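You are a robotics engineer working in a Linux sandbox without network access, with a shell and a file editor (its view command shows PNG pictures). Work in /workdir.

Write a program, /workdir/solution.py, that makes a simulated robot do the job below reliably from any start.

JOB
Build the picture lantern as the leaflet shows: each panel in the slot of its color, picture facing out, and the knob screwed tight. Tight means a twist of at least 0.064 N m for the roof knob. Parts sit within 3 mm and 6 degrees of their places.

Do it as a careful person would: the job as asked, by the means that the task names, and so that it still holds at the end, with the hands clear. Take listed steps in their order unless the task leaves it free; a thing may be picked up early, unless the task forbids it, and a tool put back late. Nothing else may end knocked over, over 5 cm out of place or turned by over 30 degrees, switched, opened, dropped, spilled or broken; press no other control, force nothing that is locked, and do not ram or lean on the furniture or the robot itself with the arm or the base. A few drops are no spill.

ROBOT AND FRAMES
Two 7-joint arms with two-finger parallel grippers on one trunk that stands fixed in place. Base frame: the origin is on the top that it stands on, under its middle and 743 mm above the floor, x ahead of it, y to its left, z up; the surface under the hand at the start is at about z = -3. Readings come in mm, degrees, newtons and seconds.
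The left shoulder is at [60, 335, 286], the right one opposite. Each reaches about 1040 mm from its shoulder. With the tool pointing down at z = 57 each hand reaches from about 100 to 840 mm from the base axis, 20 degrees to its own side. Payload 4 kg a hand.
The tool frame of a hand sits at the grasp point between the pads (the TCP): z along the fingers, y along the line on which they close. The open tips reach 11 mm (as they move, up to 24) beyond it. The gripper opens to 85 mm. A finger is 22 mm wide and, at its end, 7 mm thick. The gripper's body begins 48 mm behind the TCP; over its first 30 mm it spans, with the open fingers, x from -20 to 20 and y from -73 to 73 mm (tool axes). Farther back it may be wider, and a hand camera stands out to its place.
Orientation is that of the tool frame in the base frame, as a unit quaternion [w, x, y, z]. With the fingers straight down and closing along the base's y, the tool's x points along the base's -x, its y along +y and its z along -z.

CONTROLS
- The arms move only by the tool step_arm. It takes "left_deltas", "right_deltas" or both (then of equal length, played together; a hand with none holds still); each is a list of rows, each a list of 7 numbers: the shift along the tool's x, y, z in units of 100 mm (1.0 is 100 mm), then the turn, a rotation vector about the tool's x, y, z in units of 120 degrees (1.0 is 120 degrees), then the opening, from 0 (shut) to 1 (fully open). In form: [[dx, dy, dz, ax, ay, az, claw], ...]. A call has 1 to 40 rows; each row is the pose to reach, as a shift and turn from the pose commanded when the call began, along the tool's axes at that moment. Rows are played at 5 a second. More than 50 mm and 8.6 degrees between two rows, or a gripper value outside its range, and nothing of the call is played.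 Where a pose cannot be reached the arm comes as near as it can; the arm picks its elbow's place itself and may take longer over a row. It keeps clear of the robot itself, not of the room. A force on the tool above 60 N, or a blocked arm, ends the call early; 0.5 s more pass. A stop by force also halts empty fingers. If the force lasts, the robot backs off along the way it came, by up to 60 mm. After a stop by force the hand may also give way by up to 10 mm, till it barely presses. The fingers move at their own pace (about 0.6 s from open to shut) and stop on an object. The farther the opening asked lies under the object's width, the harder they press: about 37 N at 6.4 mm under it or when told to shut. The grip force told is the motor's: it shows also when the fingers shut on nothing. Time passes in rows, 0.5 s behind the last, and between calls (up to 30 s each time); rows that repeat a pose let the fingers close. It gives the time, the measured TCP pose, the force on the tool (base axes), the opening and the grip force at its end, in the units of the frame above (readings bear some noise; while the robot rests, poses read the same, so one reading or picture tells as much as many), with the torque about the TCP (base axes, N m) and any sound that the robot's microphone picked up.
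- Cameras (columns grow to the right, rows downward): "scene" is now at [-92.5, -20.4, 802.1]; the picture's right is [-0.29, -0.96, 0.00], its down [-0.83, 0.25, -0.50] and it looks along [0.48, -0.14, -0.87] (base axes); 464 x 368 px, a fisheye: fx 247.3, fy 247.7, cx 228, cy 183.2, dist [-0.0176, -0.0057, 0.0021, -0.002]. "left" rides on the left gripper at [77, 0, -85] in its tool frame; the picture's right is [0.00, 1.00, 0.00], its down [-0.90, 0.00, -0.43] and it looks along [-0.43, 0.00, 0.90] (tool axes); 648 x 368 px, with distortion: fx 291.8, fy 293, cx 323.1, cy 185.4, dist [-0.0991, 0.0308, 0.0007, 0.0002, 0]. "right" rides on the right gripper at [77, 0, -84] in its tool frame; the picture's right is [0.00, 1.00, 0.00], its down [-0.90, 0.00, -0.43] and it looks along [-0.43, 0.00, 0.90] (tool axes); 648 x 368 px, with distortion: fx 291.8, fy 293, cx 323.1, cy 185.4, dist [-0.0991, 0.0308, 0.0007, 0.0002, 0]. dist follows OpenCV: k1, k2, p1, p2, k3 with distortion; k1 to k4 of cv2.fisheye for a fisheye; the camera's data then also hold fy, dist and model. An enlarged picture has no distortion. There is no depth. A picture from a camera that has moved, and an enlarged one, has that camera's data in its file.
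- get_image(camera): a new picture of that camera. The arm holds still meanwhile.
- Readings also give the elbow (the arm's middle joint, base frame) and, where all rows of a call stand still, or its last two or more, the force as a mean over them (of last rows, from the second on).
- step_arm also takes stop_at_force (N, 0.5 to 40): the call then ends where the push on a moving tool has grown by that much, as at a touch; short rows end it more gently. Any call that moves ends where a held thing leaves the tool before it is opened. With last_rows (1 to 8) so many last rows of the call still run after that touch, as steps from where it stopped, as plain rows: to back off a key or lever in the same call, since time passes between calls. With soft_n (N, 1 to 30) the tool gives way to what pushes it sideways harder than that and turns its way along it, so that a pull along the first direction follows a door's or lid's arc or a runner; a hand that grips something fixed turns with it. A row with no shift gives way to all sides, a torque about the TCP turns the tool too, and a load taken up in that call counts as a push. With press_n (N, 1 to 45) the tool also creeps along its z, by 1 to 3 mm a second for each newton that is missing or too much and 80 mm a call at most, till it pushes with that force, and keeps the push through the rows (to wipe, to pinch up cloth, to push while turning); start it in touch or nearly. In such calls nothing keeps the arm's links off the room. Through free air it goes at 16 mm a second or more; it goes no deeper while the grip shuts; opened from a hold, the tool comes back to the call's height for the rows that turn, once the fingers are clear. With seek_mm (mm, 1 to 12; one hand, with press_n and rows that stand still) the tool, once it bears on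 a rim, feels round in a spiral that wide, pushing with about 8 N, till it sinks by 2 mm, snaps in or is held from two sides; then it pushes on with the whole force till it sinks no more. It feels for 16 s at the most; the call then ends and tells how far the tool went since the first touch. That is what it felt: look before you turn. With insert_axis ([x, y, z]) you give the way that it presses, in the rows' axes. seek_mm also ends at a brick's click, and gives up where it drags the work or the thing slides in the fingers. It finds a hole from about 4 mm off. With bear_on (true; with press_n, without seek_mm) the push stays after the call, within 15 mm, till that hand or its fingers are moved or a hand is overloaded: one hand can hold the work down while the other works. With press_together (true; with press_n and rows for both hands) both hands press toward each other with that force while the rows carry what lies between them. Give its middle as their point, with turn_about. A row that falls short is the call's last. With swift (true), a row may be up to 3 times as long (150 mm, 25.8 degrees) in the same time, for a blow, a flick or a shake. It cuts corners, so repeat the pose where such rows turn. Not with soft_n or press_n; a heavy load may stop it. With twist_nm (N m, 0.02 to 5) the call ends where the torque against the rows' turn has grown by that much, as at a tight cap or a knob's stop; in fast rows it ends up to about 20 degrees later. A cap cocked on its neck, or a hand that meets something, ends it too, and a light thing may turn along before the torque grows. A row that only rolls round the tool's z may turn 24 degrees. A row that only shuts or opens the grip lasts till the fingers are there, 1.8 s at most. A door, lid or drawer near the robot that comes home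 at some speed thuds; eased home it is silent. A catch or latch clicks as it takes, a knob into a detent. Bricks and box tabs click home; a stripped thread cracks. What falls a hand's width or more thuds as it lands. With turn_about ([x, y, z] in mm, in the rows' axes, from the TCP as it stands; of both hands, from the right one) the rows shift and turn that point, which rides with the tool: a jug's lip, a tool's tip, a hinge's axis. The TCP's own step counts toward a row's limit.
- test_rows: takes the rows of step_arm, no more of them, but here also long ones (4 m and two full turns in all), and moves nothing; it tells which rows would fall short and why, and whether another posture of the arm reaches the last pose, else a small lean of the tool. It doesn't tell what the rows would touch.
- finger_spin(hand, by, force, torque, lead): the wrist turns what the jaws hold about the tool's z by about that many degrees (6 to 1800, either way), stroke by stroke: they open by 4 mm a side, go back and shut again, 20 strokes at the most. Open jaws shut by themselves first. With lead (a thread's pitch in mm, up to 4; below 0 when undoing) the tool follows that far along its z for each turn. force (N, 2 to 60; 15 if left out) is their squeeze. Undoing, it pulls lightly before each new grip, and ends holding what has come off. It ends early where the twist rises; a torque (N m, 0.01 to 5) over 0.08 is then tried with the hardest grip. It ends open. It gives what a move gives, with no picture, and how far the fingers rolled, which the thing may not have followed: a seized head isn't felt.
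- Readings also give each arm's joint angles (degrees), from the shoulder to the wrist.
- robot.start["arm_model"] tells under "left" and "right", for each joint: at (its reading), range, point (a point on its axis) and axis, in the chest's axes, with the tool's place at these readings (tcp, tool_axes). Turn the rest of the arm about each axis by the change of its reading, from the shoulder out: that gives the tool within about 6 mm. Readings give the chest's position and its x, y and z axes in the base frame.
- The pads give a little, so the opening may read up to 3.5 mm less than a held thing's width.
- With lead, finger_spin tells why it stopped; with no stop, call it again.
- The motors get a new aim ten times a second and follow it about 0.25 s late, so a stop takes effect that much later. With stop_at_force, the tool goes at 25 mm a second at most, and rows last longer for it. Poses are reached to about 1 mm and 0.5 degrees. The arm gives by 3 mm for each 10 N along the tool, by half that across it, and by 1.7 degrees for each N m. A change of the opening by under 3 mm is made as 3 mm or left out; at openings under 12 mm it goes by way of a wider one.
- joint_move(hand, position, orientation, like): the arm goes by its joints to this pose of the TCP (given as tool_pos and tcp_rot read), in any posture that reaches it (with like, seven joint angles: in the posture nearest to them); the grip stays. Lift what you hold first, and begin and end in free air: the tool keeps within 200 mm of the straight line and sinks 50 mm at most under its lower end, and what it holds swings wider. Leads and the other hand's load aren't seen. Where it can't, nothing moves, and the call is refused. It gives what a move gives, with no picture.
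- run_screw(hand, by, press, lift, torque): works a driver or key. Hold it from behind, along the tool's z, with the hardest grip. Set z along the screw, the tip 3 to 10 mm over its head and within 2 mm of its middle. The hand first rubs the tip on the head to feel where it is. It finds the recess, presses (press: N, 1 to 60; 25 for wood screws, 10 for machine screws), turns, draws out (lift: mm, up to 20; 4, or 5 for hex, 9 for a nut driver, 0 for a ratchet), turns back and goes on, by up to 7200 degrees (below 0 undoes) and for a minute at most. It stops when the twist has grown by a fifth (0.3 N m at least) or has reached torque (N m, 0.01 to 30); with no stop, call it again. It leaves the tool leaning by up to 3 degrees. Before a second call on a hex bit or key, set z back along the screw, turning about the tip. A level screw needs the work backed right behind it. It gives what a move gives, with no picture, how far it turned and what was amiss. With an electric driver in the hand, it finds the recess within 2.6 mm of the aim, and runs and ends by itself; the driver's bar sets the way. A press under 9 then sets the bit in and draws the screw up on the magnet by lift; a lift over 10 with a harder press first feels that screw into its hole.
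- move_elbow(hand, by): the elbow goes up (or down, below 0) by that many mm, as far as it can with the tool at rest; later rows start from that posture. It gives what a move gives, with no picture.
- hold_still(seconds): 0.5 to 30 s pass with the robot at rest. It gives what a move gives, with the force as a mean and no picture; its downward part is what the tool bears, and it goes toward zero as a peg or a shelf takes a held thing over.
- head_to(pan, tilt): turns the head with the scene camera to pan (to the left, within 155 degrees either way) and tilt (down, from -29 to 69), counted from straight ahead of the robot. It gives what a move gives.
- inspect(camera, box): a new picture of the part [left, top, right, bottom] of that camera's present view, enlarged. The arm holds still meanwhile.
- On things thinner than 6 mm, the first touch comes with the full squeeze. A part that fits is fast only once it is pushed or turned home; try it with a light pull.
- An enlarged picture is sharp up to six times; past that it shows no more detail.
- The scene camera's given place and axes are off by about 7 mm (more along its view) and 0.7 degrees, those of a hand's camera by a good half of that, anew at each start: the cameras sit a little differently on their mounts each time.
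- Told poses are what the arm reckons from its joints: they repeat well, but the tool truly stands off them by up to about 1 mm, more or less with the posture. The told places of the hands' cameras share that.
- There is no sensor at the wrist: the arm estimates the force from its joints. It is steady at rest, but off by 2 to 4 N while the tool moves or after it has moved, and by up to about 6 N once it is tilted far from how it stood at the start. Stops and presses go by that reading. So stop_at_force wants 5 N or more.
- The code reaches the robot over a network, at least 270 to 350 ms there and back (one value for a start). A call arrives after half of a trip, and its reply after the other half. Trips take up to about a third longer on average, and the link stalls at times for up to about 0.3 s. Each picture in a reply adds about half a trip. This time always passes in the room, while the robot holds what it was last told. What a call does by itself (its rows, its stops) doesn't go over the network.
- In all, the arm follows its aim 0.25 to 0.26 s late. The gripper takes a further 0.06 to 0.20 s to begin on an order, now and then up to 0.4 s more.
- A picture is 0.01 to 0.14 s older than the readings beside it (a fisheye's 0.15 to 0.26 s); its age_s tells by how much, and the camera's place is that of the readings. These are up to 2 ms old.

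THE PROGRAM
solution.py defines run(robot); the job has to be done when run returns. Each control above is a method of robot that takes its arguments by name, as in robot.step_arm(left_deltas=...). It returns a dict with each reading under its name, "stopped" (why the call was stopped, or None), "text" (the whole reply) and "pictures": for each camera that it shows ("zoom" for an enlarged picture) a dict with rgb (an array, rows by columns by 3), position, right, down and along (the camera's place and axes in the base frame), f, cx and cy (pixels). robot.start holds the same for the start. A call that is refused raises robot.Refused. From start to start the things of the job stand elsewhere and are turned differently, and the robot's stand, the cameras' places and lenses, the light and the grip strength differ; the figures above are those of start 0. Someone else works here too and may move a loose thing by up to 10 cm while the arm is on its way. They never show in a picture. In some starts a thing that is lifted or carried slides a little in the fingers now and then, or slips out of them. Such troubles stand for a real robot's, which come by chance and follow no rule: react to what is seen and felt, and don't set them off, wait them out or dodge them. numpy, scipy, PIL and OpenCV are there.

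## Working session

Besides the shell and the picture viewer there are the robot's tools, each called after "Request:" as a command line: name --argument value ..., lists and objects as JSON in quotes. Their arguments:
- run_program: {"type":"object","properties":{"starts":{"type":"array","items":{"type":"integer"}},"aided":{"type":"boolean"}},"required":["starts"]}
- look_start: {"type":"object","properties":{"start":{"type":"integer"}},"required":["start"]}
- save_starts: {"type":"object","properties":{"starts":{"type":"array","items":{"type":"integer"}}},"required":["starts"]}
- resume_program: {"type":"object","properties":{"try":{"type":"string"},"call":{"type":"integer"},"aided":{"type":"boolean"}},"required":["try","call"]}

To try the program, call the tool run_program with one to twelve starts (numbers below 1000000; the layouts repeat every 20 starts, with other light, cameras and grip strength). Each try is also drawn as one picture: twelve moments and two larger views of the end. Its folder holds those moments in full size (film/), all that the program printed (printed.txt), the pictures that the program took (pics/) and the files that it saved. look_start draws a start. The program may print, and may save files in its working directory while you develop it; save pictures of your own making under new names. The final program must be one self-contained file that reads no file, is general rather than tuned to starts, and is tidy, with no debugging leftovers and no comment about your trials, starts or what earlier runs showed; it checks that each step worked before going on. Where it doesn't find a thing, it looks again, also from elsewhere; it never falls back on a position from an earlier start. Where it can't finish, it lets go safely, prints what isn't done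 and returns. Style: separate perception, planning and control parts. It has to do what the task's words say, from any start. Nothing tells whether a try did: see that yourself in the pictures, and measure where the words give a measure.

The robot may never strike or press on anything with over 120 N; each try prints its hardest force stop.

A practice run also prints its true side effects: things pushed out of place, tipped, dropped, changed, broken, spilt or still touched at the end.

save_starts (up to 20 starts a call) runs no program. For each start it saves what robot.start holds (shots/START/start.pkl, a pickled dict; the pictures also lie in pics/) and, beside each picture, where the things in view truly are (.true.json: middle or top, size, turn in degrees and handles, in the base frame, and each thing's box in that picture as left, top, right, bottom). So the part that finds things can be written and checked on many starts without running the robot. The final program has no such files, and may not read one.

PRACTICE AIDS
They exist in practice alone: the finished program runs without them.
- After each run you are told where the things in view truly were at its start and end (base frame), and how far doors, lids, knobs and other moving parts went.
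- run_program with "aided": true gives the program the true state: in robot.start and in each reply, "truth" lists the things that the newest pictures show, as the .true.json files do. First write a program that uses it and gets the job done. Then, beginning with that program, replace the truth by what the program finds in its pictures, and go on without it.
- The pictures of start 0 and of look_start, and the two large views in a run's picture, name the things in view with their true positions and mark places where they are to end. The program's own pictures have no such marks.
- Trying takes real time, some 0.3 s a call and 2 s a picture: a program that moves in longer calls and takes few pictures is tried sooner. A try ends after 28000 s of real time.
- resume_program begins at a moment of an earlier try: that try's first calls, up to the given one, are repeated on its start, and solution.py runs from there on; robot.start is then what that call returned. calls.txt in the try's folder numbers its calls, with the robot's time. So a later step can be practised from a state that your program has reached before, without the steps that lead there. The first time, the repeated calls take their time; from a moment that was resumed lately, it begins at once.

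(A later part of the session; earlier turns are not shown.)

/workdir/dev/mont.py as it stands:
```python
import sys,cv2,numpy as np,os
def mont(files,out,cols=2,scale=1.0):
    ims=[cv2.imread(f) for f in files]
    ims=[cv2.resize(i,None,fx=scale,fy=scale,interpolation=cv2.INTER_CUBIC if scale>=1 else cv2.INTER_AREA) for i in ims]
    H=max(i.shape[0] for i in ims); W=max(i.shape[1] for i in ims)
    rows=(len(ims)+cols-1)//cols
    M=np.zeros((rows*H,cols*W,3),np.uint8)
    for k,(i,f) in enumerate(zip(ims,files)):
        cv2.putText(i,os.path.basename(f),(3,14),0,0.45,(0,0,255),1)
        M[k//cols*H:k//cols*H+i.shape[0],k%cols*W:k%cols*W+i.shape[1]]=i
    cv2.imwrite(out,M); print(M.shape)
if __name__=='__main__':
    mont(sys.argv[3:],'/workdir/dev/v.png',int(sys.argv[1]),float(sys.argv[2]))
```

Request:
run_program --starts '[0,3,4,7,8,10,11,13,14,16,18,19]' --aided true

```text
start 0: the program ran to its end; ended at 134 s after 62 calls; force stops 0; side effects: none; picture: runs/009_start0/film.png
truly, at the start (base frame, mm): tulip panel middle [405.0, -151.0, 45.0], turned -91.0 degrees; sun panel middle [411.0, 164.0, 45.0], turned -91.0 degrees; leaf panel middle [409.0, 59.0, 45.0], turned -91.0 degrees; snowflake panel middle [403.0, -256.0, 45.0], turned -91.0 degrees; battery tea light middle [305.0, 162.0, 24.0], turned -108.0 degrees; lantern roof middle [206.0, -219.0, 30.0], turned -164.0 degrees; roof knob middle [311.0, -136.0, 17.0], turned -159.0 degrees; lantern leaflet middle [624.0, -12.0, 130.0], turned -95.0 degrees; folded yellow t-shirt middle [477.0, -489.0, 36.0], turned -90.0 degrees; lantern board middle [339.0, -45.0, 7.0], turned -91.0 degrees; lantern base middle [289.0, -44.0, 14.0], turned -91.0 degrees; folded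 yellow t-shirt middle [488.0, -497.0, 15.0], turned -92.0 degrees; yellow t-shirt middle [476.0, 390.0, 31.0], its own corners (two of the hem, then the upper outer ends) [[481.0, 324.0, -1.0], [477.0, 373.0, -1.0], [576.0, 422.0, -2.0], [402.0, 337.0, -2.0]], the middle of its top edge [490.0, 468.0, -1.0], 19% lying open; shirts board middle [476.0, -492.0, 1.0], turned -91.0 degrees
truly, at the end (base frame, mm): tulip panel middle [405.0, -151.0, 45.0], turned -91.0 degrees; sun panel middle [411.0, 164.0, 45.0], turned -91.0 degrees; leaf panel middle [409.0, 59.0, 45.0], turned -91.0 degrees; snowflake panel middle [403.0, -256.0, 45.0], turned -91.0 degrees; battery tea light middle [305.0, 162.0, 24.0], turned -108.0 degrees; lantern roof middle [206.0, -219.0, 30.0], turned -164.0 degrees; roof knob middle [311.0, -136.0, 17.0], turned -159.0 degrees; folded yellow t-shirt middle [477.0, -489.0, 36.0], turned -90.0 degrees; yellow t-shirt middle [476.0, 390.0, 31.0], its own corners (two of the hem, then the upper outer ends) [[481.0, 324.0, -1.0], [477.0, 373.0, -1.0], [576.0, 422.0, -2.0], [402.0, 337.0, -2.0]], the middle of its top edge [490.0, 468.0, -1.0], 19% lying open; folded yellow t-shirt middle [488.0, -497.0, 15.0], turned -92.0 degrees; shirts board middle [476.0, -492.0, 1.0], turned -91.0 degrees

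start 3: the program ran to its end; ended at 141 s after 62 calls; force stops 0; side effects: none; picture: runs/009_start3/film.png
truly, at the start (base frame, mm): tulip panel middle [355.0, -26.0, 41.0], turned -97.0 degrees; sun panel middle [393.0, 287.0, 41.0], turned -97.0 degrees; leaf panel middle [380.0, 183.0, 41.0], turned -97.0 degrees; snowflake panel middle [342.0, -130.0, 41.0], turned -97.0 degrees; battery tea light middle [194.0, 285.0, 17.0], turned -150.0 degrees; lantern roof middle [259.0, -23.0, 27.0], turned -110.0 degrees; roof knob middle [158.0, -144.0, 13.0], turned 176.0 degrees; yellow t-shirt middle [481.0, 505.0, 26.0], its own corners (two of the hem, then the upper outer ends) [[479.0, 439.0, -6.0], [480.0, 488.0, -6.0], [584.0, 527.0, -6.0], [402.0, 460.0, -6.0]], the middle of its top edge [503.0, 581.0, -5.0], 19% lying open; lantern leaflet middle [599.0, 125.0, 126.0], turned -100.0 degrees; lantern board middle [300.0, 87.0, 3.0], turned -97.0 degrees; lantern base middle [250.0, 93.0, 10.0], turned -97.0 degrees; folded yellow t-shirt middle [392.0, -369.0, 32.0], turned -96.0 degrees; folded yellow t-shirt middle [402.0, -378.0, 11.0], turned -98.0 degrees; shirts board middle [390.0, -373.0, -3.0], turned -97.0 degrees
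truly, at the end (base frame, mm): tulip panel middle [355.0, -26.0, 41.0], turned -97.0 degrees; sun panel middle [393.0, 287.0, 41.0], turned -97.0 degrees; leaf panel middle [380.0, 183.0, 41.0], turned -97.0 degrees; snowflake panel middle [342.0, -130.0, 41.0], turned -97.0 degrees; battery tea light middle [194.0, 285.0, 17.0], turned -150.0 degrees; lantern roof middle [259.0, -23.0, 27.0], turned -110.0 degrees; roof knob middle [158.0, -144.0, 13.0], turned 176.0 degrees; folded yellow t-shirt middle [392.0, -369.0, 32.0], turned -96.0 degrees; folded yellow t-shirt middle [402.0, -378.0, 11.0], turned -98.0 degrees; yellow t-shirt middle [481.0, 505.0, 26.0], its own corners (two of the hem, then the upper outer ends) [[479.0, 439.0, -6.0], [480.0, 488.0, -6.0], [584.0, 527.0, -6.0], [402.0, 460.0, -6.0]], the middle of its top edge [503.0, 581.0, -5.0], 19% lying open; shirts board middle [390.0, -373.0, -3.0], turned -97.0 degrees

start 4: the program ran to its end; ended at 141 s after 64 calls; force stops 0; side effects: none; picture: runs/009_start4/film.png
truly, at the start (base frame, mm): tulip panel middle [385.0, 37.0, 45.0], turned -84.0 degrees; sun panel middle [351.0, 350.0, 45.0], turned -84.0 degrees; leaf panel middle [362.0, 246.0, 45.0], turned -84.0 degrees; snowflake panel middle [397.0, -67.0, 45.0], turned -84.0 degrees; battery tea light middle [280.0, 415.0, 21.0], turned -131.0 degrees; lantern roof middle [230.0, 4.0, 32.0], turned 99.0 degrees; yellow t-shirt middle [386.0, 583.0, 31.0], its own corners (two of the hem, then the upper outer ends) [[400.0, 518.0, -1.0], [390.0, 566.0, -1.0], [482.0, 627.0, -2.0], [320.0, 521.0, -2.0]], the middle of its top edge [391.0, 662.0, -1.0], 19% lying open; lantern leaflet middle [574.0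, 112.0, 130.0], turned -92.0 degrees; lantern board middle [306.0, 134.0, 7.0], turned -84.0 degrees; lantern base middle [257.0, 129.0, 14.0], turned -84.0 degrees; folded yellow t-shirt middle [500.0, -289.0, 36.0], turned -82.0 degrees; folded yellow t-shirt middle [512.0, -295.0, 15.0], turned -85.0 degrees; shirts board middle [499.0, -292.0, 1.0], turned -84.0 degrees
truly, at the end (base frame, mm): tulip panel middle [385.0, 37.0, 45.0], turned -84.0 degrees; sun panel middle [351.0, 350.0, 45.0], turned -84.0 degrees; leaf panel middle [362.0, 246.0, 45.0], turned -84.0 degrees; snowflake panel middle [397.0, -67.0, 45.0], turned -84.0 degrees; battery tea light middle [280.0, 415.0, 21.0], turned -131.0 degrees; lantern roof middle [230.0, 4.0, 32.0], turned 99.0 degrees; roof knob middle [203.0, -133.0, 13.0], turned -109.0 degrees; yellow t-shirt middle [386.0, 583.0, 31.0], its own corners (two of the hem, then the upper outer ends) [[400.0, 518.0, -1.0], [390.0, 566.0, -1.0], [482.0, 627.0, -2.0], [320.0, 521.0, -2.0]], the middle of its top edge [391.0, 662.0, -1.0], 19% lying open; folded yellow t-shirt middle [500.0, -289.0, 36.0], turned -82.0 degrees; folded yellow t-shirt middle [512.0, -295.0, 15.0], turned -85.0 degrees; shirts board middle [499.0, -292.0, 1.0], turned -84.0 degrees

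start 7: the program crashed; ended at 16 s after 6 calls; force stops 0; side effects: none; picture: runs/009_start7/film.png
truly, at the start (base frame, mm): tulip panel middle [295.0, -87.0, 39.0], turned -85.0 degrees; sun panel middle [266.0, 227.0, 39.0], turned -85.0 degrees; leaf panel middle [275.0, 122.0, 39.0], turned -85.0 degrees; snowflake panel middle [304.0, -191.0, 39.0], turned -85.0 degrees; battery tea light middle [146.0, 237.0, 18.0], turned 53.0 degrees; lantern roof middle [104.0, -126.0, 25.0], turned 121.0 degrees; roof knob middle [186.0, -279.0, 3.0], turned 4.0 degrees; lantern leaflet middle [487.0, 41.0, 124.0], turned -90.0 degrees; folded yellow t-shirt middle [404.0, -415.0, 30.0], turned -83.0 degrees; folded yellow t-shirt middle [415.0, -421.0, 9.0], turned -86.0 degrees; shirts board middle [403.0, -418.0, -5.0], turned -85.0 degrees; yellow t-shirt middle [305.0, 459.0, 25.0], its own corners (two of the hem, then the upper outer ends) [[318.0, 394.0, -7.0], [309.0, 442.0, -7.0], [402.0, 501.0, -8.0], [238.0, 398.0, -8.0]], the middle of its top edge [311.0, 538.0, -7.0], 19% lying open; lantern board middle [217.0, 12.0, 1.0], turned -85.0 degrees
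truly, at the end (base frame, mm): tulip panel middle [295.0, -87.0, 39.0], turned -85.0 degrees; sun panel middle [266.0, 227.0, 39.0], turned -85.0 degrees; leaf panel middle [275.0, 122.0, 39.0], turned -85.0 degrees; snowflake panel middle [304.0, -191.0, 39.0], turned -85.0 degrees; battery tea light middle [146.0, 237.0, 18.0], turned 53.0 degrees; lantern roof middle [104.0, -126.0, 25.0], turned 121.0 degrees; roof knob middle [186.0, -279.0, 3.0], turned 4.0 degrees; folded yellow t-shirt middle [404.0, -415.0, 30.0], turned -83.0 degrees; yellow t-shirt middle [305.0, 459.0, 25.0], its own corners (two of the hem, then the upper outer ends) [[318.0, 394.0, -7.0], [309.0, 442.0, -7.0], [402.0, 501.0, -8.0], [238.0, 398.0, -8.0]], the middle of its top edge [311.0, 538.0, -7.0], 19% lying open; folded yellow t-shirt middle [415.0, -421.0, 9.0], turned -86.0 degrees; shirts board middle [403.0, -418.0, -5.0], turned -85.0 degrees
Traceback (most recent call last):
  File "solution.py", line 606, in run
    B=shift(*np.array(T['lantern base']['centre'])-[0,0,9])@turn(z=T['lantern base']['yaw']+90)
                      ~^^^^^^^^^^^^^^^^
KeyError: 'lantern base'

start 8: the program ran to its end; ended at 144 s after 62 calls; force stops 0; side effects: none; picture: runs/009_start8/film.png
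truly, at the start (base frame, mm): tulip panel middle [319.0, -59.0, 47.0], turned -88.0 degrees; sun panel middle [307.0, 256.0, 47.0], turned -88.0 degrees; leaf panel middle [311.0, 151.0, 47.0], turned -88.0 degrees; snowflake panel middle [322.0, -164.0, 47.0], turned -88.0 degrees; battery tea light middle [226.0, 210.0, 26.0], turned 142.0 degrees; lantern roof middle [151.0, -111.0, 34.0], turned 104.0 degrees; lantern leaflet middle [506.0, 22.0, 132.0], turned -89.0 degrees; yellow t-shirt middle [359.0, 485.0, 33.0], its own corners (two of the hem, then the upper outer ends) [[368.0, 420.0, 1.0], [362.0, 468.0, 1.0], [458.0, 522.0, 0.0], [288.0, 428.0, 0.0]], the middle of its top edge [369.0, 564.0, 1.0], 19% lying open; folded yellow t-shirt middle [409.0, -393.0, 38.0], turned -87.0 degrees; lantern board middle [247.0, 43.0, 9.0], turned -88.0 degrees; folded yellow t-shirt middle [420.0, -400.0, 17.0], turned -89.0 degrees; shirts board middle [408.0, -396.0, 3.0], turned -88.0 degrees; lantern base middle [197.0, 41.0, 16.0], turned -88.0 degrees
truly, at the end (base frame, mm): tulip panel middle [319.0, -59.0, 47.0], turned -88.0 degrees; sun panel middle [307.0, 256.0, 47.0], turned -88.0 degrees; leaf panel middle [311.0, 151.0, 47.0], turned -88.0 degrees; snowflake panel middle [322.0, -164.0, 47.0], turned -88.0 degrees; battery tea light middle [226.0, 210.0, 26.0], turned 142.0 degrees; lantern roof middle [151.0, -111.0, 34.0], turned 104.0 degrees; roof knob middle [198.0, -243.0, 11.0], turned 95.0 degrees; yellow t-shirt middle [359.0, 485.0, 33.0], its own corners (two of the hem, then the upper outer ends) [[368.0, 420.0, 1.0], [362.0, 468.0, 1.0], [458.0, 522.0, 0.0], [288.0, 428.0, 0.0]], the middle of its top edge [369.0, 564.0,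 1.0], 19% lying open; folded yellow t-shirt middle [409.0, -393.0, 38.0], turned -87.0 degrees; folded yellow t-shirt middle [420.0, -400.0, 17.0], turned -89.0 degrees; shirts board middle [408.0, -396.0, 3.0], turned -88.0 degrees

start 10: the program ran to its end; ended at 140 s after 64 calls; force stops 0; side effects: none; picture: runs/009_start10/film.png
truly, at the start (base frame, mm): tulip panel middle [380.0, -69.0, 44.0], turned -93.0 degrees; sun panel middle [395.0, 245.0, 44.0], turned -93.0 degrees; leaf panel middle [390.0, 140.0, 44.0], turned -93.0 degrees; snowflake panel middle [375.0, -174.0, 44.0], turned -93.0 degrees; battery tea light middle [192.0, 164.0, 20.0], turned -58.0 degrees; lantern roof middle [166.0, -243.0, 28.0], turned -84.0 degrees; roof knob middle [138.0, -54.0, 8.0], turned 100.0 degrees; lantern leaflet middle [613.0, 46.0, 129.0], turned -95.0 degrees; lantern board middle [317.0, 39.0, 6.0], turned -93.0 degrees; lantern base middle [267.0, 41.0, 13.0], turned -93.0 degrees; yellow t-shirt middle [466.0, 469.0, 30.0], its own corners (two of the hem, then the upper outer ends) [[470.0, 404.0, -2.0], [467.0, 452.0, -2.0], [567.0, 498.0, -3.0], [391.0, 419.0, -2.0]], the middle of its top edge [483.0, 547.0, -2.0], 19% lying open; folded yellow t-shirt middle [443.0, -409.0, 36.0], turned -91.0 degrees; folded yellow t-shirt middle [453.0, -417.0, 14.0], turned -94.0 degrees; shirts board middle [441.0, -413.0, 0.0], turned -93.0 degrees
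truly, at the end (base frame, mm): tulip panel middle [380.0, -69.0, 44.0], turned -93.0 degrees; sun panel middle [395.0, 245.0, 44.0], turned -93.0 degrees; leaf panel middle [390.0, 140.0, 44.0], turned -93.0 degrees; snowflake panel middle [375.0, -174.0, 44.0], turned -93.0 degrees; battery tea light middle [192.0, 164.0, 20.0], turned -58.0 degrees; lantern roof middle [166.0, -243.0, 28.0], turned -84.0 degrees; roof knob middle [138.0, -54.0, 8.0], turned 100.0 degrees; folded yellow t-shirt middle [443.0, -409.0, 36.0], turned -91.0 degrees; yellow t-shirt middle [466.0, 469.0, 30.0], its own corners (two of the hem, then the upper outer ends) [[470.0, 404.0, -2.0], [467.0, 452.0, -2.0], [567.0, 498.0, -3.0], [391.0, 419.0, -2.0]], the middle of its top edge [483.0, 547.0, -2.0], 19% lying open; folded yellow t-shirt middle [453.0, -417.0, 14.0], turned -94.0 degrees; shirts board middle [441.0, -413.0, 0.0], turned -93.0 degrees

start 11: the program ran to its end; ended at 132 s after 63 calls; force stops 0; side effects: none; picture: runs/009_start11/film.png
truly, at the start (base frame, mm): tulip panel middle [402.0, -126.0, 42.0], turned -84.0 degrees; sun panel middle [371.0, 188.0, 42.0], turned -84.0 degrees; leaf panel middle [381.0, 83.0, 42.0], turned -84.0 degrees; snowflake panel middle [413.0, -230.0, 42.0], turned -84.0 degrees; battery tea light middle [217.0, 165.0, 20.0], turned -48.0 degrees; lantern roof middle [293.0, -167.0, 28.0], turned -84.0 degrees; roof knob middle [227.0, -322.0, 6.0], turned 124.0 degrees; lantern leaflet middle [589.0, 53.0, 126.0], turned -88.0 degrees; folded yellow t-shirt middle [514.0, -453.0, 33.0], turned -83.0 degrees; folded yellow t-shirt middle [525.0, -460.0, 12.0], turned -86.0 degrees; shirts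 board middle [513.0, -457.0, -2.0], turned -84.0 degrees; lantern board middle [324.0, -28.0, 4.0], turned -84.0 degrees; lantern base middle [274.0, -33.0, 11.0], turned -84.0 degrees; yellow t-shirt middle [409.0, 419.0, 27.0], its own corners (two of the hem, then the upper outer ends) [[421.0, 355.0, -5.0], [412.0, 403.0, -5.0], [504.0, 463.0, -5.0], [341.0, 358.0, -5.0]], the middle of its top edge [414.0, 499.0, -5.0], 19% lying open
truly, at the end (base frame, mm): tulip panel middle [402.0, -126.0, 42.0], turned -84.0 degrees; sun panel middle [371.0, 188.0, 42.0], turned -84.0 degrees; leaf panel middle [381.0, 83.0, 42.0], turned -84.0 degrees; snowflake panel middle [413.0, -230.0, 42.0], turned -84.0 degrees; battery tea light middle [217.0, 165.0, 20.0], turned -48.0 degrees; lantern roof middle [293.0, -167.0, 28.0], turned -84.0 degrees; roof knob middle [227.0, -322.0, 6.0], turned 124.0 degrees; yellow t-shirt middle [409.0, 419.0, 27.0], its own corners (two of the hem, then the upper outer ends) [[421.0, 355.0, -5.0], [412.0, 403.0, -5.0], [504.0, 463.0, -5.0], [341.0, 358.0, -5.0]], the middle of its top edge [414.0, 499.0, -5.0], 19% lying open; folded yellow t-shirt middle [514.0, -453.0, 33.0], turned -83.0 degrees; folded yellow t-shirt middle [525.0, -460.0, 12.0], turned -86.0 degrees; shirts board middle [513.0, -457.0, -2.0], turned -84.0 degrees

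start 13: the program ran to its end; ended at 137 s after 62 calls; force stops 0; side effects: none; picture: runs/009_start13/film.png
truly, at the start (base frame, mm): tulip panel middle [387.0, -153.0, 47.0], turned -94.0 degrees; sun panel middle [407.0, 161.0, 47.0], turned -94.0 degrees; leaf panel middle [400.0, 57.0, 47.0], turned -94.0 degrees; snowflake panel middle [380.0, -258.0, 47.0], turned -94.0 degrees; battery tea light middle [286.0, 209.0, 25.0], turned -119.0 degrees; lantern roof middle [289.0, -166.0, 33.0], turned 43.0 degrees; roof knob middle [230.0, -297.0, 19.0], turned -171.0 degrees; folded yellow t-shirt middle [442.0, -494.0, 38.0], turned -93.0 degrees; folded yellow t-shirt middle [453.0, -502.0, 17.0], turned -95.0 degrees; lantern leaflet middle [579.0, -87.0, 131.0], turned -89.0 degrees; shirts board middle [441.0, -497.0, 3.0], turned -94.0 degrees; lantern board middle [326.0, -44.0, 9.0], turned -94.0 degrees; lantern base middle [276.0, -40.0, 16.0], turned -94.0 degrees; yellow t-shirt middle [483.0, 384.0, 32.0], its own corners (two of the hem, then the upper outer ends) [[485.0, 318.0, 0.0], [484.0, 367.0, 0.0], [585.0, 411.0, 0.0], [407.0, 335.0, 0.0]], the middle of its top edge [501.0, 461.0, 0.0], 19% lying open
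truly, at the end (base frame, mm): tulip panel middle [387.0, -153.0, 47.0], turned -94.0 degrees; sun panel middle [407.0, 161.0, 47.0], turned -94.0 degrees; leaf panel middle [400.0, 57.0, 47.0], turned -94.0 degrees; snowflake panel middle [380.0, -258.0, 47.0], turned -94.0 degrees; battery tea light middle [286.0, 209.0, 25.0], turned -119.0 degrees; lantern roof middle [289.0, -166.0, 33.0], turned 43.0 degrees; roof knob middle [230.0, -297.0, 19.0], turned -171.0 degrees; folded yellow t-shirt middle [442.0, -494.0, 38.0], turned -93.0 degrees; yellow t-shirt middle [483.0, 384.0, 32.0], its own corners (two of the hem, then the upper outer ends) [[485.0, 318.0, 0.0], [484.0, 367.0, 0.0], [585.0, 411.0, 0.0], [407.0, 335.0, 0.0]], the middle of its top edge [501.0, 461.0, 0.0], 19% lying open; folded yellow t-shirt middle [453.0, -502.0, 17.0], turned -95.0 degrees; shirts board middle [441.0, -497.0, 3.0], turned -94.0 degrees

start 14: the program ran to its end; ended at 134 s after 63 calls; force stops 0; side effects: none; picture: runs/009_start14/film.png
truly, at the start (base frame, mm): tulip panel middle [385.0, -115.0, 47.0], turned -86.0 degrees; sun panel middle [361.0, 199.0, 47.0], turned -86.0 degrees; leaf panel middle [369.0, 94.0, 47.0], turned -86.0 degrees; snowflake panel middle [393.0, -220.0, 47.0], turned -86.0 degrees; battery tea light middle [230.0, 184.0, 25.0], turned 104.0 degrees; lantern roof middle [289.0, -186.0, 33.0], turned -72.0 degrees; lantern leaflet middle [567.0, 92.0, 131.0], turned -79.0 degrees; yellow t-shirt middle [404.0, 430.0, 32.0], its own corners (two of the hem, then the upper outer ends) [[416.0, 365.0, 0.0], [407.0, 413.0, 0.0], [501.0, 471.0, 0.0], [336.0, 371.0, 0.0]], the middle of its top edge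 [411.0, 509.0, 0.0], 19% lying open; folded yellow t-shirt middle [489.0, -445.0, 38.0], turned -84.0 degrees; folded yellow t-shirt middle [500.0, -451.0, 17.0], turned -87.0 degrees; shirts board middle [488.0, -448.0, 3.0], turned -86.0 degrees; lantern board middle [309.0, -16.0, 9.0], turned -86.0 degrees; lantern base middle [260.0, -19.0, 16.0], turned -86.0 degrees
truly, at the end (base frame, mm): tulip panel middle [385.0, -115.0, 47.0], turned -86.0 degrees; sun panel middle [361.0, 199.0, 47.0], turned -86.0 degrees; leaf panel middle [369.0, 94.0, 47.0], turned -86.0 degrees; snowflake panel middle [393.0, -220.0, 47.0], turned -86.0 degrees; battery tea light middle [230.0, 184.0, 25.0], turned 104.0 degrees; lantern roof middle [289.0, -186.0, 33.0], turned -72.0 degrees; roof knob middle [162.0, -147.0, 11.0], turned 170.0 degrees; yellow t-shirt middle [404.0, 430.0, 32.0], its own corners (two of the hem, then the upper outer ends) [[416.0, 365.0, 0.0], [407.0, 413.0, 0.0], [501.0, 471.0, 0.0], [336.0, 371.0, 0.0]], the middle of its top edge [411.0, 509.0, 0.0], 19% lying open; folded yellow t-shirt middle [489.0, -445.0, 38.0], turned -84.0 degrees; folded yellow t-shirt middle [500.0, -451.0, 17.0], turned -87.0 degrees; shirts board middle [488.0, -448.0, 3.0], turned -86.0 degrees

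start 16: the program ran to its end; ended at 145 s after 63 calls; force stops 0; side effects: none; picture: runs/009_start16/film.png
truly, at the start (base frame, mm): tulip panel middle [343.0, -197.0, 40.0], turned -96.0 degrees; sun panel middle [375.0, 116.0, 40.0], turned -96.0 degrees; leaf panel middle [364.0, 12.0, 40.0], turned -96.0 degrees; snowflake panel middle [332.0, -301.0, 40.0], turned -96.0 degrees; battery tea light middle [256.0, 138.0, 19.0], turned -82.0 degrees; lantern roof middle [128.0, -215.0, 24.0], turned -109.0 degrees; roof knob middle [242.0, -172.0, 12.0], turned -69.0 degrees; lantern leaflet middle [588.0, 15.0, 125.0], turned -94.0 degrees; folded yellow t-shirt middle [386.0, -540.0, 31.0], turned -95.0 degrees; folded yellow t-shirt middle [396.0, -549.0, 10.0], turned -97.0 degrees; yellow t-shirt middle [459.0, 336.0, 26.0], its own corners (two of the hem, then the upper outer ends) [[459.0, 270.0, -6.0], [459.0, 319.0, -6.0], [561.0, 359.0, -7.0], [381.0, 290.0, -7.0]], the middle of its top edge [480.0, 413.0, -6.0], 19% lying open; shirts board middle [384.0, -543.0, -4.0], turned -96.0 degrees; lantern board middle [286.0, -85.0, 2.0], turned -96.0 degrees; lantern base middle [236.0, -80.0, 9.0], turned -96.0 degrees
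truly, at the end (base frame, mm): tulip panel middle [343.0, -197.0, 40.0], turned -96.0 degrees; sun panel middle [375.0, 116.0, 40.0], turned -96.0 degrees; leaf panel middle [364.0, 12.0, 40.0], turned -96.0 degrees; snowflake panel middle [332.0, -301.0, 40.0], turned -96.0 degrees; battery tea light middle [256.0, 138.0, 19.0], turned -82.0 degrees; lantern roof middle [128.0, -215.0, 24.0], turned -109.0 degrees; roof knob middle [242.0, -172.0, 12.0], turned -69.0 degrees; folded yellow t-shirt middle [386.0, -540.0, 31.0], turned -95.0 degrees; folded yellow t-shirt middle [396.0, -549.0, 10.0], turned -97.0 degrees; yellow t-shirt middle [459.0, 336.0, 26.0], its own corners (two of the hem, then the upper outer ends) [[459.0, 270.0, -6.0], [459.0, 319.0, -6.0], [561.0, 359.0, -7.0], [381.0, 290.0, -7.0]], the middle of its top edge [480.0, 413.0, -6.0], 19% lying open; shirts board middle [384.0, -543.0, -4.0], turned -96.0 degrees

start 18: the program ran to its end; ended at 124 s after 61 calls; force stops 0; side effects: none; picture: runs/009_start18/film.png
truly, at the start (base frame, mm): tulip panel middle [378.0, -1.0, 45.0], turned -87.0 degrees; sun panel middle [362.0, 313.0, 45.0], turned -87.0 degrees; leaf panel middle [367.0, 209.0, 45.0], turned -87.0 degrees; snowflake panel middle [384.0, -106.0, 45.0], turned -87.0 degrees; battery tea light middle [209.0, 298.0, 24.0], turned -29.0 degrees; lantern roof middle [251.0, -81.0, 32.0], turned -2.0 degrees; roof knob middle [113.0, 38.0, 9.0], turned 161.0 degrees; yellow t-shirt middle [411.0, 543.0, 31.0], its own corners (two of the hem, then the upper outer ends) [[421.0, 478.0, -1.0], [414.0, 526.0, -1.0], [509.0, 582.0, -2.0], [341.0, 486.0, -1.0]], the middle of its top edge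 [420.0, 622.0, -1.0], 19% lying open; lantern leaflet middle [578.0, 72.0, 130.0], turned -90.0 degrees; lantern board middle [305.0, 100.0, 7.0], turned -87.0 degrees; lantern base middle [255.0, 98.0, 14.0], turned -87.0 degrees
truly, at the end (base frame, mm): tulip panel middle [378.0, -1.0, 45.0], turned -87.0 degrees; sun panel middle [362.0, 313.0, 45.0], turned -87.0 degrees; leaf panel middle [367.0, 209.0, 45.0], turned -87.0 degrees; snowflake panel middle [384.0, -106.0, 45.0], turned -87.0 degrees; battery tea light middle [209.0, 298.0, 24.0], turned -29.0 degrees; lantern roof middle [251.0, -81.0, 32.0], turned -2.0 degrees; roof knob middle [113.0, 38.0, 9.0], turned 161.0 degrees; yellow t-shirt middle [411.0, 543.0, 31.0], its own corners (two of the hem, then the upper outer ends) [[421.0, 478.0, -1.0], [414.0, 526.0, -1.0], [509.0, 582.0, -2.0], [341.0, 486.0, -1.0]], the middle of its top edge [420.0, 622.0, -1.0], 19% lying open; folded yellow t-shirt middle [474.0, -333.0, 37.0], turned -86.0 degrees; folded yellow t-shirt middle [485.0, -340.0, 15.0], turned -88.0 degrees; shirts board middle [473.0, -337.0, 1.0], turned -87.0 degrees

start 19: the program ran to its end; ended at 131 s after 66 calls; force stops 0; side effects: none; picture: runs/009_start19/film.png
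truly, at the start (base frame, mm): tulip panel middle [402.0, 31.0, 41.0], turned -83.0 degrees; sun panel middle [364.0, 344.0, 41.0], turned -83.0 degrees; leaf panel middle [377.0, 239.0, 41.0], turned -83.0 degrees; snowflake panel middle [415.0, -73.0, 41.0], turned -83.0 degrees; battery tea light middle [167.0, 275.0, 16.0], turned 73.0 degrees; lantern roof middle [210.0, -12.0, 27.0], turned 8.0 degrees; roof knob middle [255.0, -103.0, 13.0], turned 62.0 degrees; lantern base middle [272.0, 121.0, 10.0], turned -83.0 degrees; lantern board middle [322.0, 127.0, 3.0], turned -83.0 degrees; lantern leaflet middle [580.0, 151.0, 126.0], turned -86.0 degrees; yellow t-shirt middle [397.0, 576.0, 27.0], its own corners (two of the hem, then the upper outer ends) [[411.0, 512.0, -5.0], [401.0, 560.0, -5.0], [492.0, 622.0, -6.0], [331.0, 514.0, -6.0]], the middle of its top edge [400.0, 656.0, -5.0], 19% lying open; folded yellow t-shirt middle [520.0, -294.0, 32.0], turned -82.0 degrees; folded yellow t-shirt middle [532.0, -300.0, 11.0], turned -84.0 degrees; shirts board middle [520.0, -297.0, -3.0], turned -83.0 degrees
truly, at the end (base frame, mm): tulip panel middle [402.0, 31.0, 41.0], turned -83.0 degrees; sun panel middle [364.0, 344.0, 41.0], turned -83.0 degrees; leaf panel middle [377.0, 239.0, 41.0], turned -83.0 degrees; snowflake panel middle [415.0, -73.0, 41.0], turned -83.0 degrees; battery tea light middle [167.0, 275.0, 16.0], turned 73.0 degrees; lantern roof middle [210.0, -12.0, 27.0], turned 8.0 degrees; roof knob middle [255.0, -103.0, 13.0], turned 62.0 degrees; yellow t-shirt middle [397.0, 576.0, 27.0], its own corners (two of the hem, then the upper outer ends) [[411.0, 512.0, -5.0], [401.0, 560.0, -5.0], [492.0, 622.0, -6.0], [331.0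, 514.0, -6.0]], the middle of its top edge [400.0, 656.0, -5.0], 19% lying open; folded yellow t-shirt middle [520.0, -294.0, 32.0], turned -82.0 degrees; folded yellow t-shirt middle [532.0, -300.0, 11.0], turned -84.0 degrees; shirts board middle [520.0, -297.0, -3.0], turned -83.0 degrees; lantern leaflet middle [580.0, 151.0, 126.0], turned -86.0 degrees
TROUBLE the left hand fell short [364. 442. 331.]
TROUBLE the left hand fell short [212.  35. 158.]
TROUBLE the left hand fell short [249. 108. 191.]
```

```bash
cd /workdir; head -9 runs/009_start19/log.txt | cut -c1-190; python dev/mont.py 3 1 runs/009_start7/pics/*zoom.png runs/009_start19/pics/000_scene.png; python - <<'E'
import pickle
for s in range(20):
    st=pickle.load(open(f'/workdir/shots/{s}/start.pkl','rb')); print(s,st['left_tool_pos'],st['right_tool_pos'],st['left_joint angles'][6],st['right_joint angles'][6])
E
```

```text
left [364. 442. 331.] lean 0 err [ 80.1 121.7] strain 0.0 [-21.   2.   0. 100.   0.  78.  21.] [126.3, -61.8, 53.2, 97.4, 52.7, 117.5, 175.5] 2.8
right [ 363. -449.  331.] lean 0 err [0.7 0.3] strain 0.0 [-21.   2.   0. 100.  -0.  78.  21.] [9.8, 2.1, 33.3, 100.3, -1.4, 78.1, 23.9] 3.9
left [286. 144. 191.] lean 23 err [0.8 0.3] strain 0.09 [ 15.  10.   0. 126. -28.  54. 124.] [132.5, -38.1, 90.7, 127.1, 20.2, 49.0, 66.9] 4.3
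left [212.  35. 158.] lean 23 err [92.8 19. ] strain 0.02 [ 78.  25.   0. 111.  18.  62.  35.] [175.6, -41.8, 93.6, 114.6, 47.9, 72.6, 22.1] 2.7
left [302.  91. 187.] lean 0 err [0.4 0.3] strain 0.0 [ 45.  12.   0. 117.   0.  50.  -0.] [168.4, -26.9, 107.7, 117.9, 31.0, 56.9, -31.9] 2.4
left [358. 182. 158.] lean 23 err [0.5 0.2] strain 0.02 [ 11.  25.   0. 111. -18.  62. -35.] [152.9, -34.3, 128.2, 111.1, 8.6, 59.3, -62.7] 2.7
left [249. 108. 191.] lean 23 err [49.8 13. ] strain 0.09 [  75.   10.    0.  126.   28.   54. -124.] [175.2, -38.3, 91.5, 120.3, 51.5, 72.8, -138.8] 3.6
left [371. 219. 273.] lean 20 err [0.9 0.2] strain 0.02 [ 34.  13.   0. 102.  16.  78.  48.] [158.2, -42.8, 86.4, 102.7, 45.4, 102.5, 7.4] 4.0
left [491. 291. 273.] lean 20 err [0.7 0.3] strain 0.01 [ -1.  31.   0.  74.  -8.  93. -23.] [146.0, -45.0, 114.3, 73.9, 25.0, 97.5, -52.2] 2.9
(464, 1392, 3)
0 [436.3, 143.8, 336.1] [497.0, -220.0, 291.0] 145.7 146.5
1 [353.4, 294.4, 345.7] [374.9, -33.7, 277.7] 148.5 134.7
2 [402.8, 221.0, 337.3] [500.9, -211.5, 278.4] 142.5 143.6
3 [433.9, 326.9, 273.6] [455.8, -64.7, 277.0] 142.9 137.3
4 [440.7, 566.3, 302.6] [375.6, -20.8, 295.8] -138.1 134.6
5 [510.0, 189.6, 240.6] [415.1, -198.4, 268.7] 144.5 141.3
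6 [457.7, 448.1, 246.3] [376.7, -2.3, 325.1] -149.2 134.8
7 [405.7, 215.0, 330.8] [504.7, -201.9, 263.7] 141.5 140.7
8 [487.8, 239.0, 265.8] [444.4, -116.3, 276.5] 141.9 139.1
9 [416.4, 469.1, 355.4] [376.9, -3.0, 294.4] -148.0 134.1
10 [458.0, 293.7, 341.5] [453.9, -76.0, 291.7] 136.5 140.8
11 [446.0, 111.2, 295.6] [454.9, -297.8, 252.4] 139.1 134.2
12 [438.4, 137.5, 340.4] [491.6, -231.6, 303.2] 143.0 149.6
13 [441.5, 127.5, 289.4] [530.1, -342.1, 280.6] 139.7 -150.5
14 [490.9, 233.8, 250.7] [496.7, -220.7, 310.5] 142.3 147.7
15 [438.1, 139.5, 276.1] [480.3, -254.5, 300.9] 139.4 142.5
16 [540.7, 55.9, 284.3] [484.9, -332.4, 312.6] 140.6 149.9
17 [433.0, 154.7, 337.7] [426.0, -175.1, 271.9] 143.8 141.7
18 [406.9, 477.3, 353.1] [374.1, 38.0, 353.9] -149.9 130.6
19 [425.2, 338.9, 321.0] [375.0, -24.5, 295.0] 136.1 134.8
```

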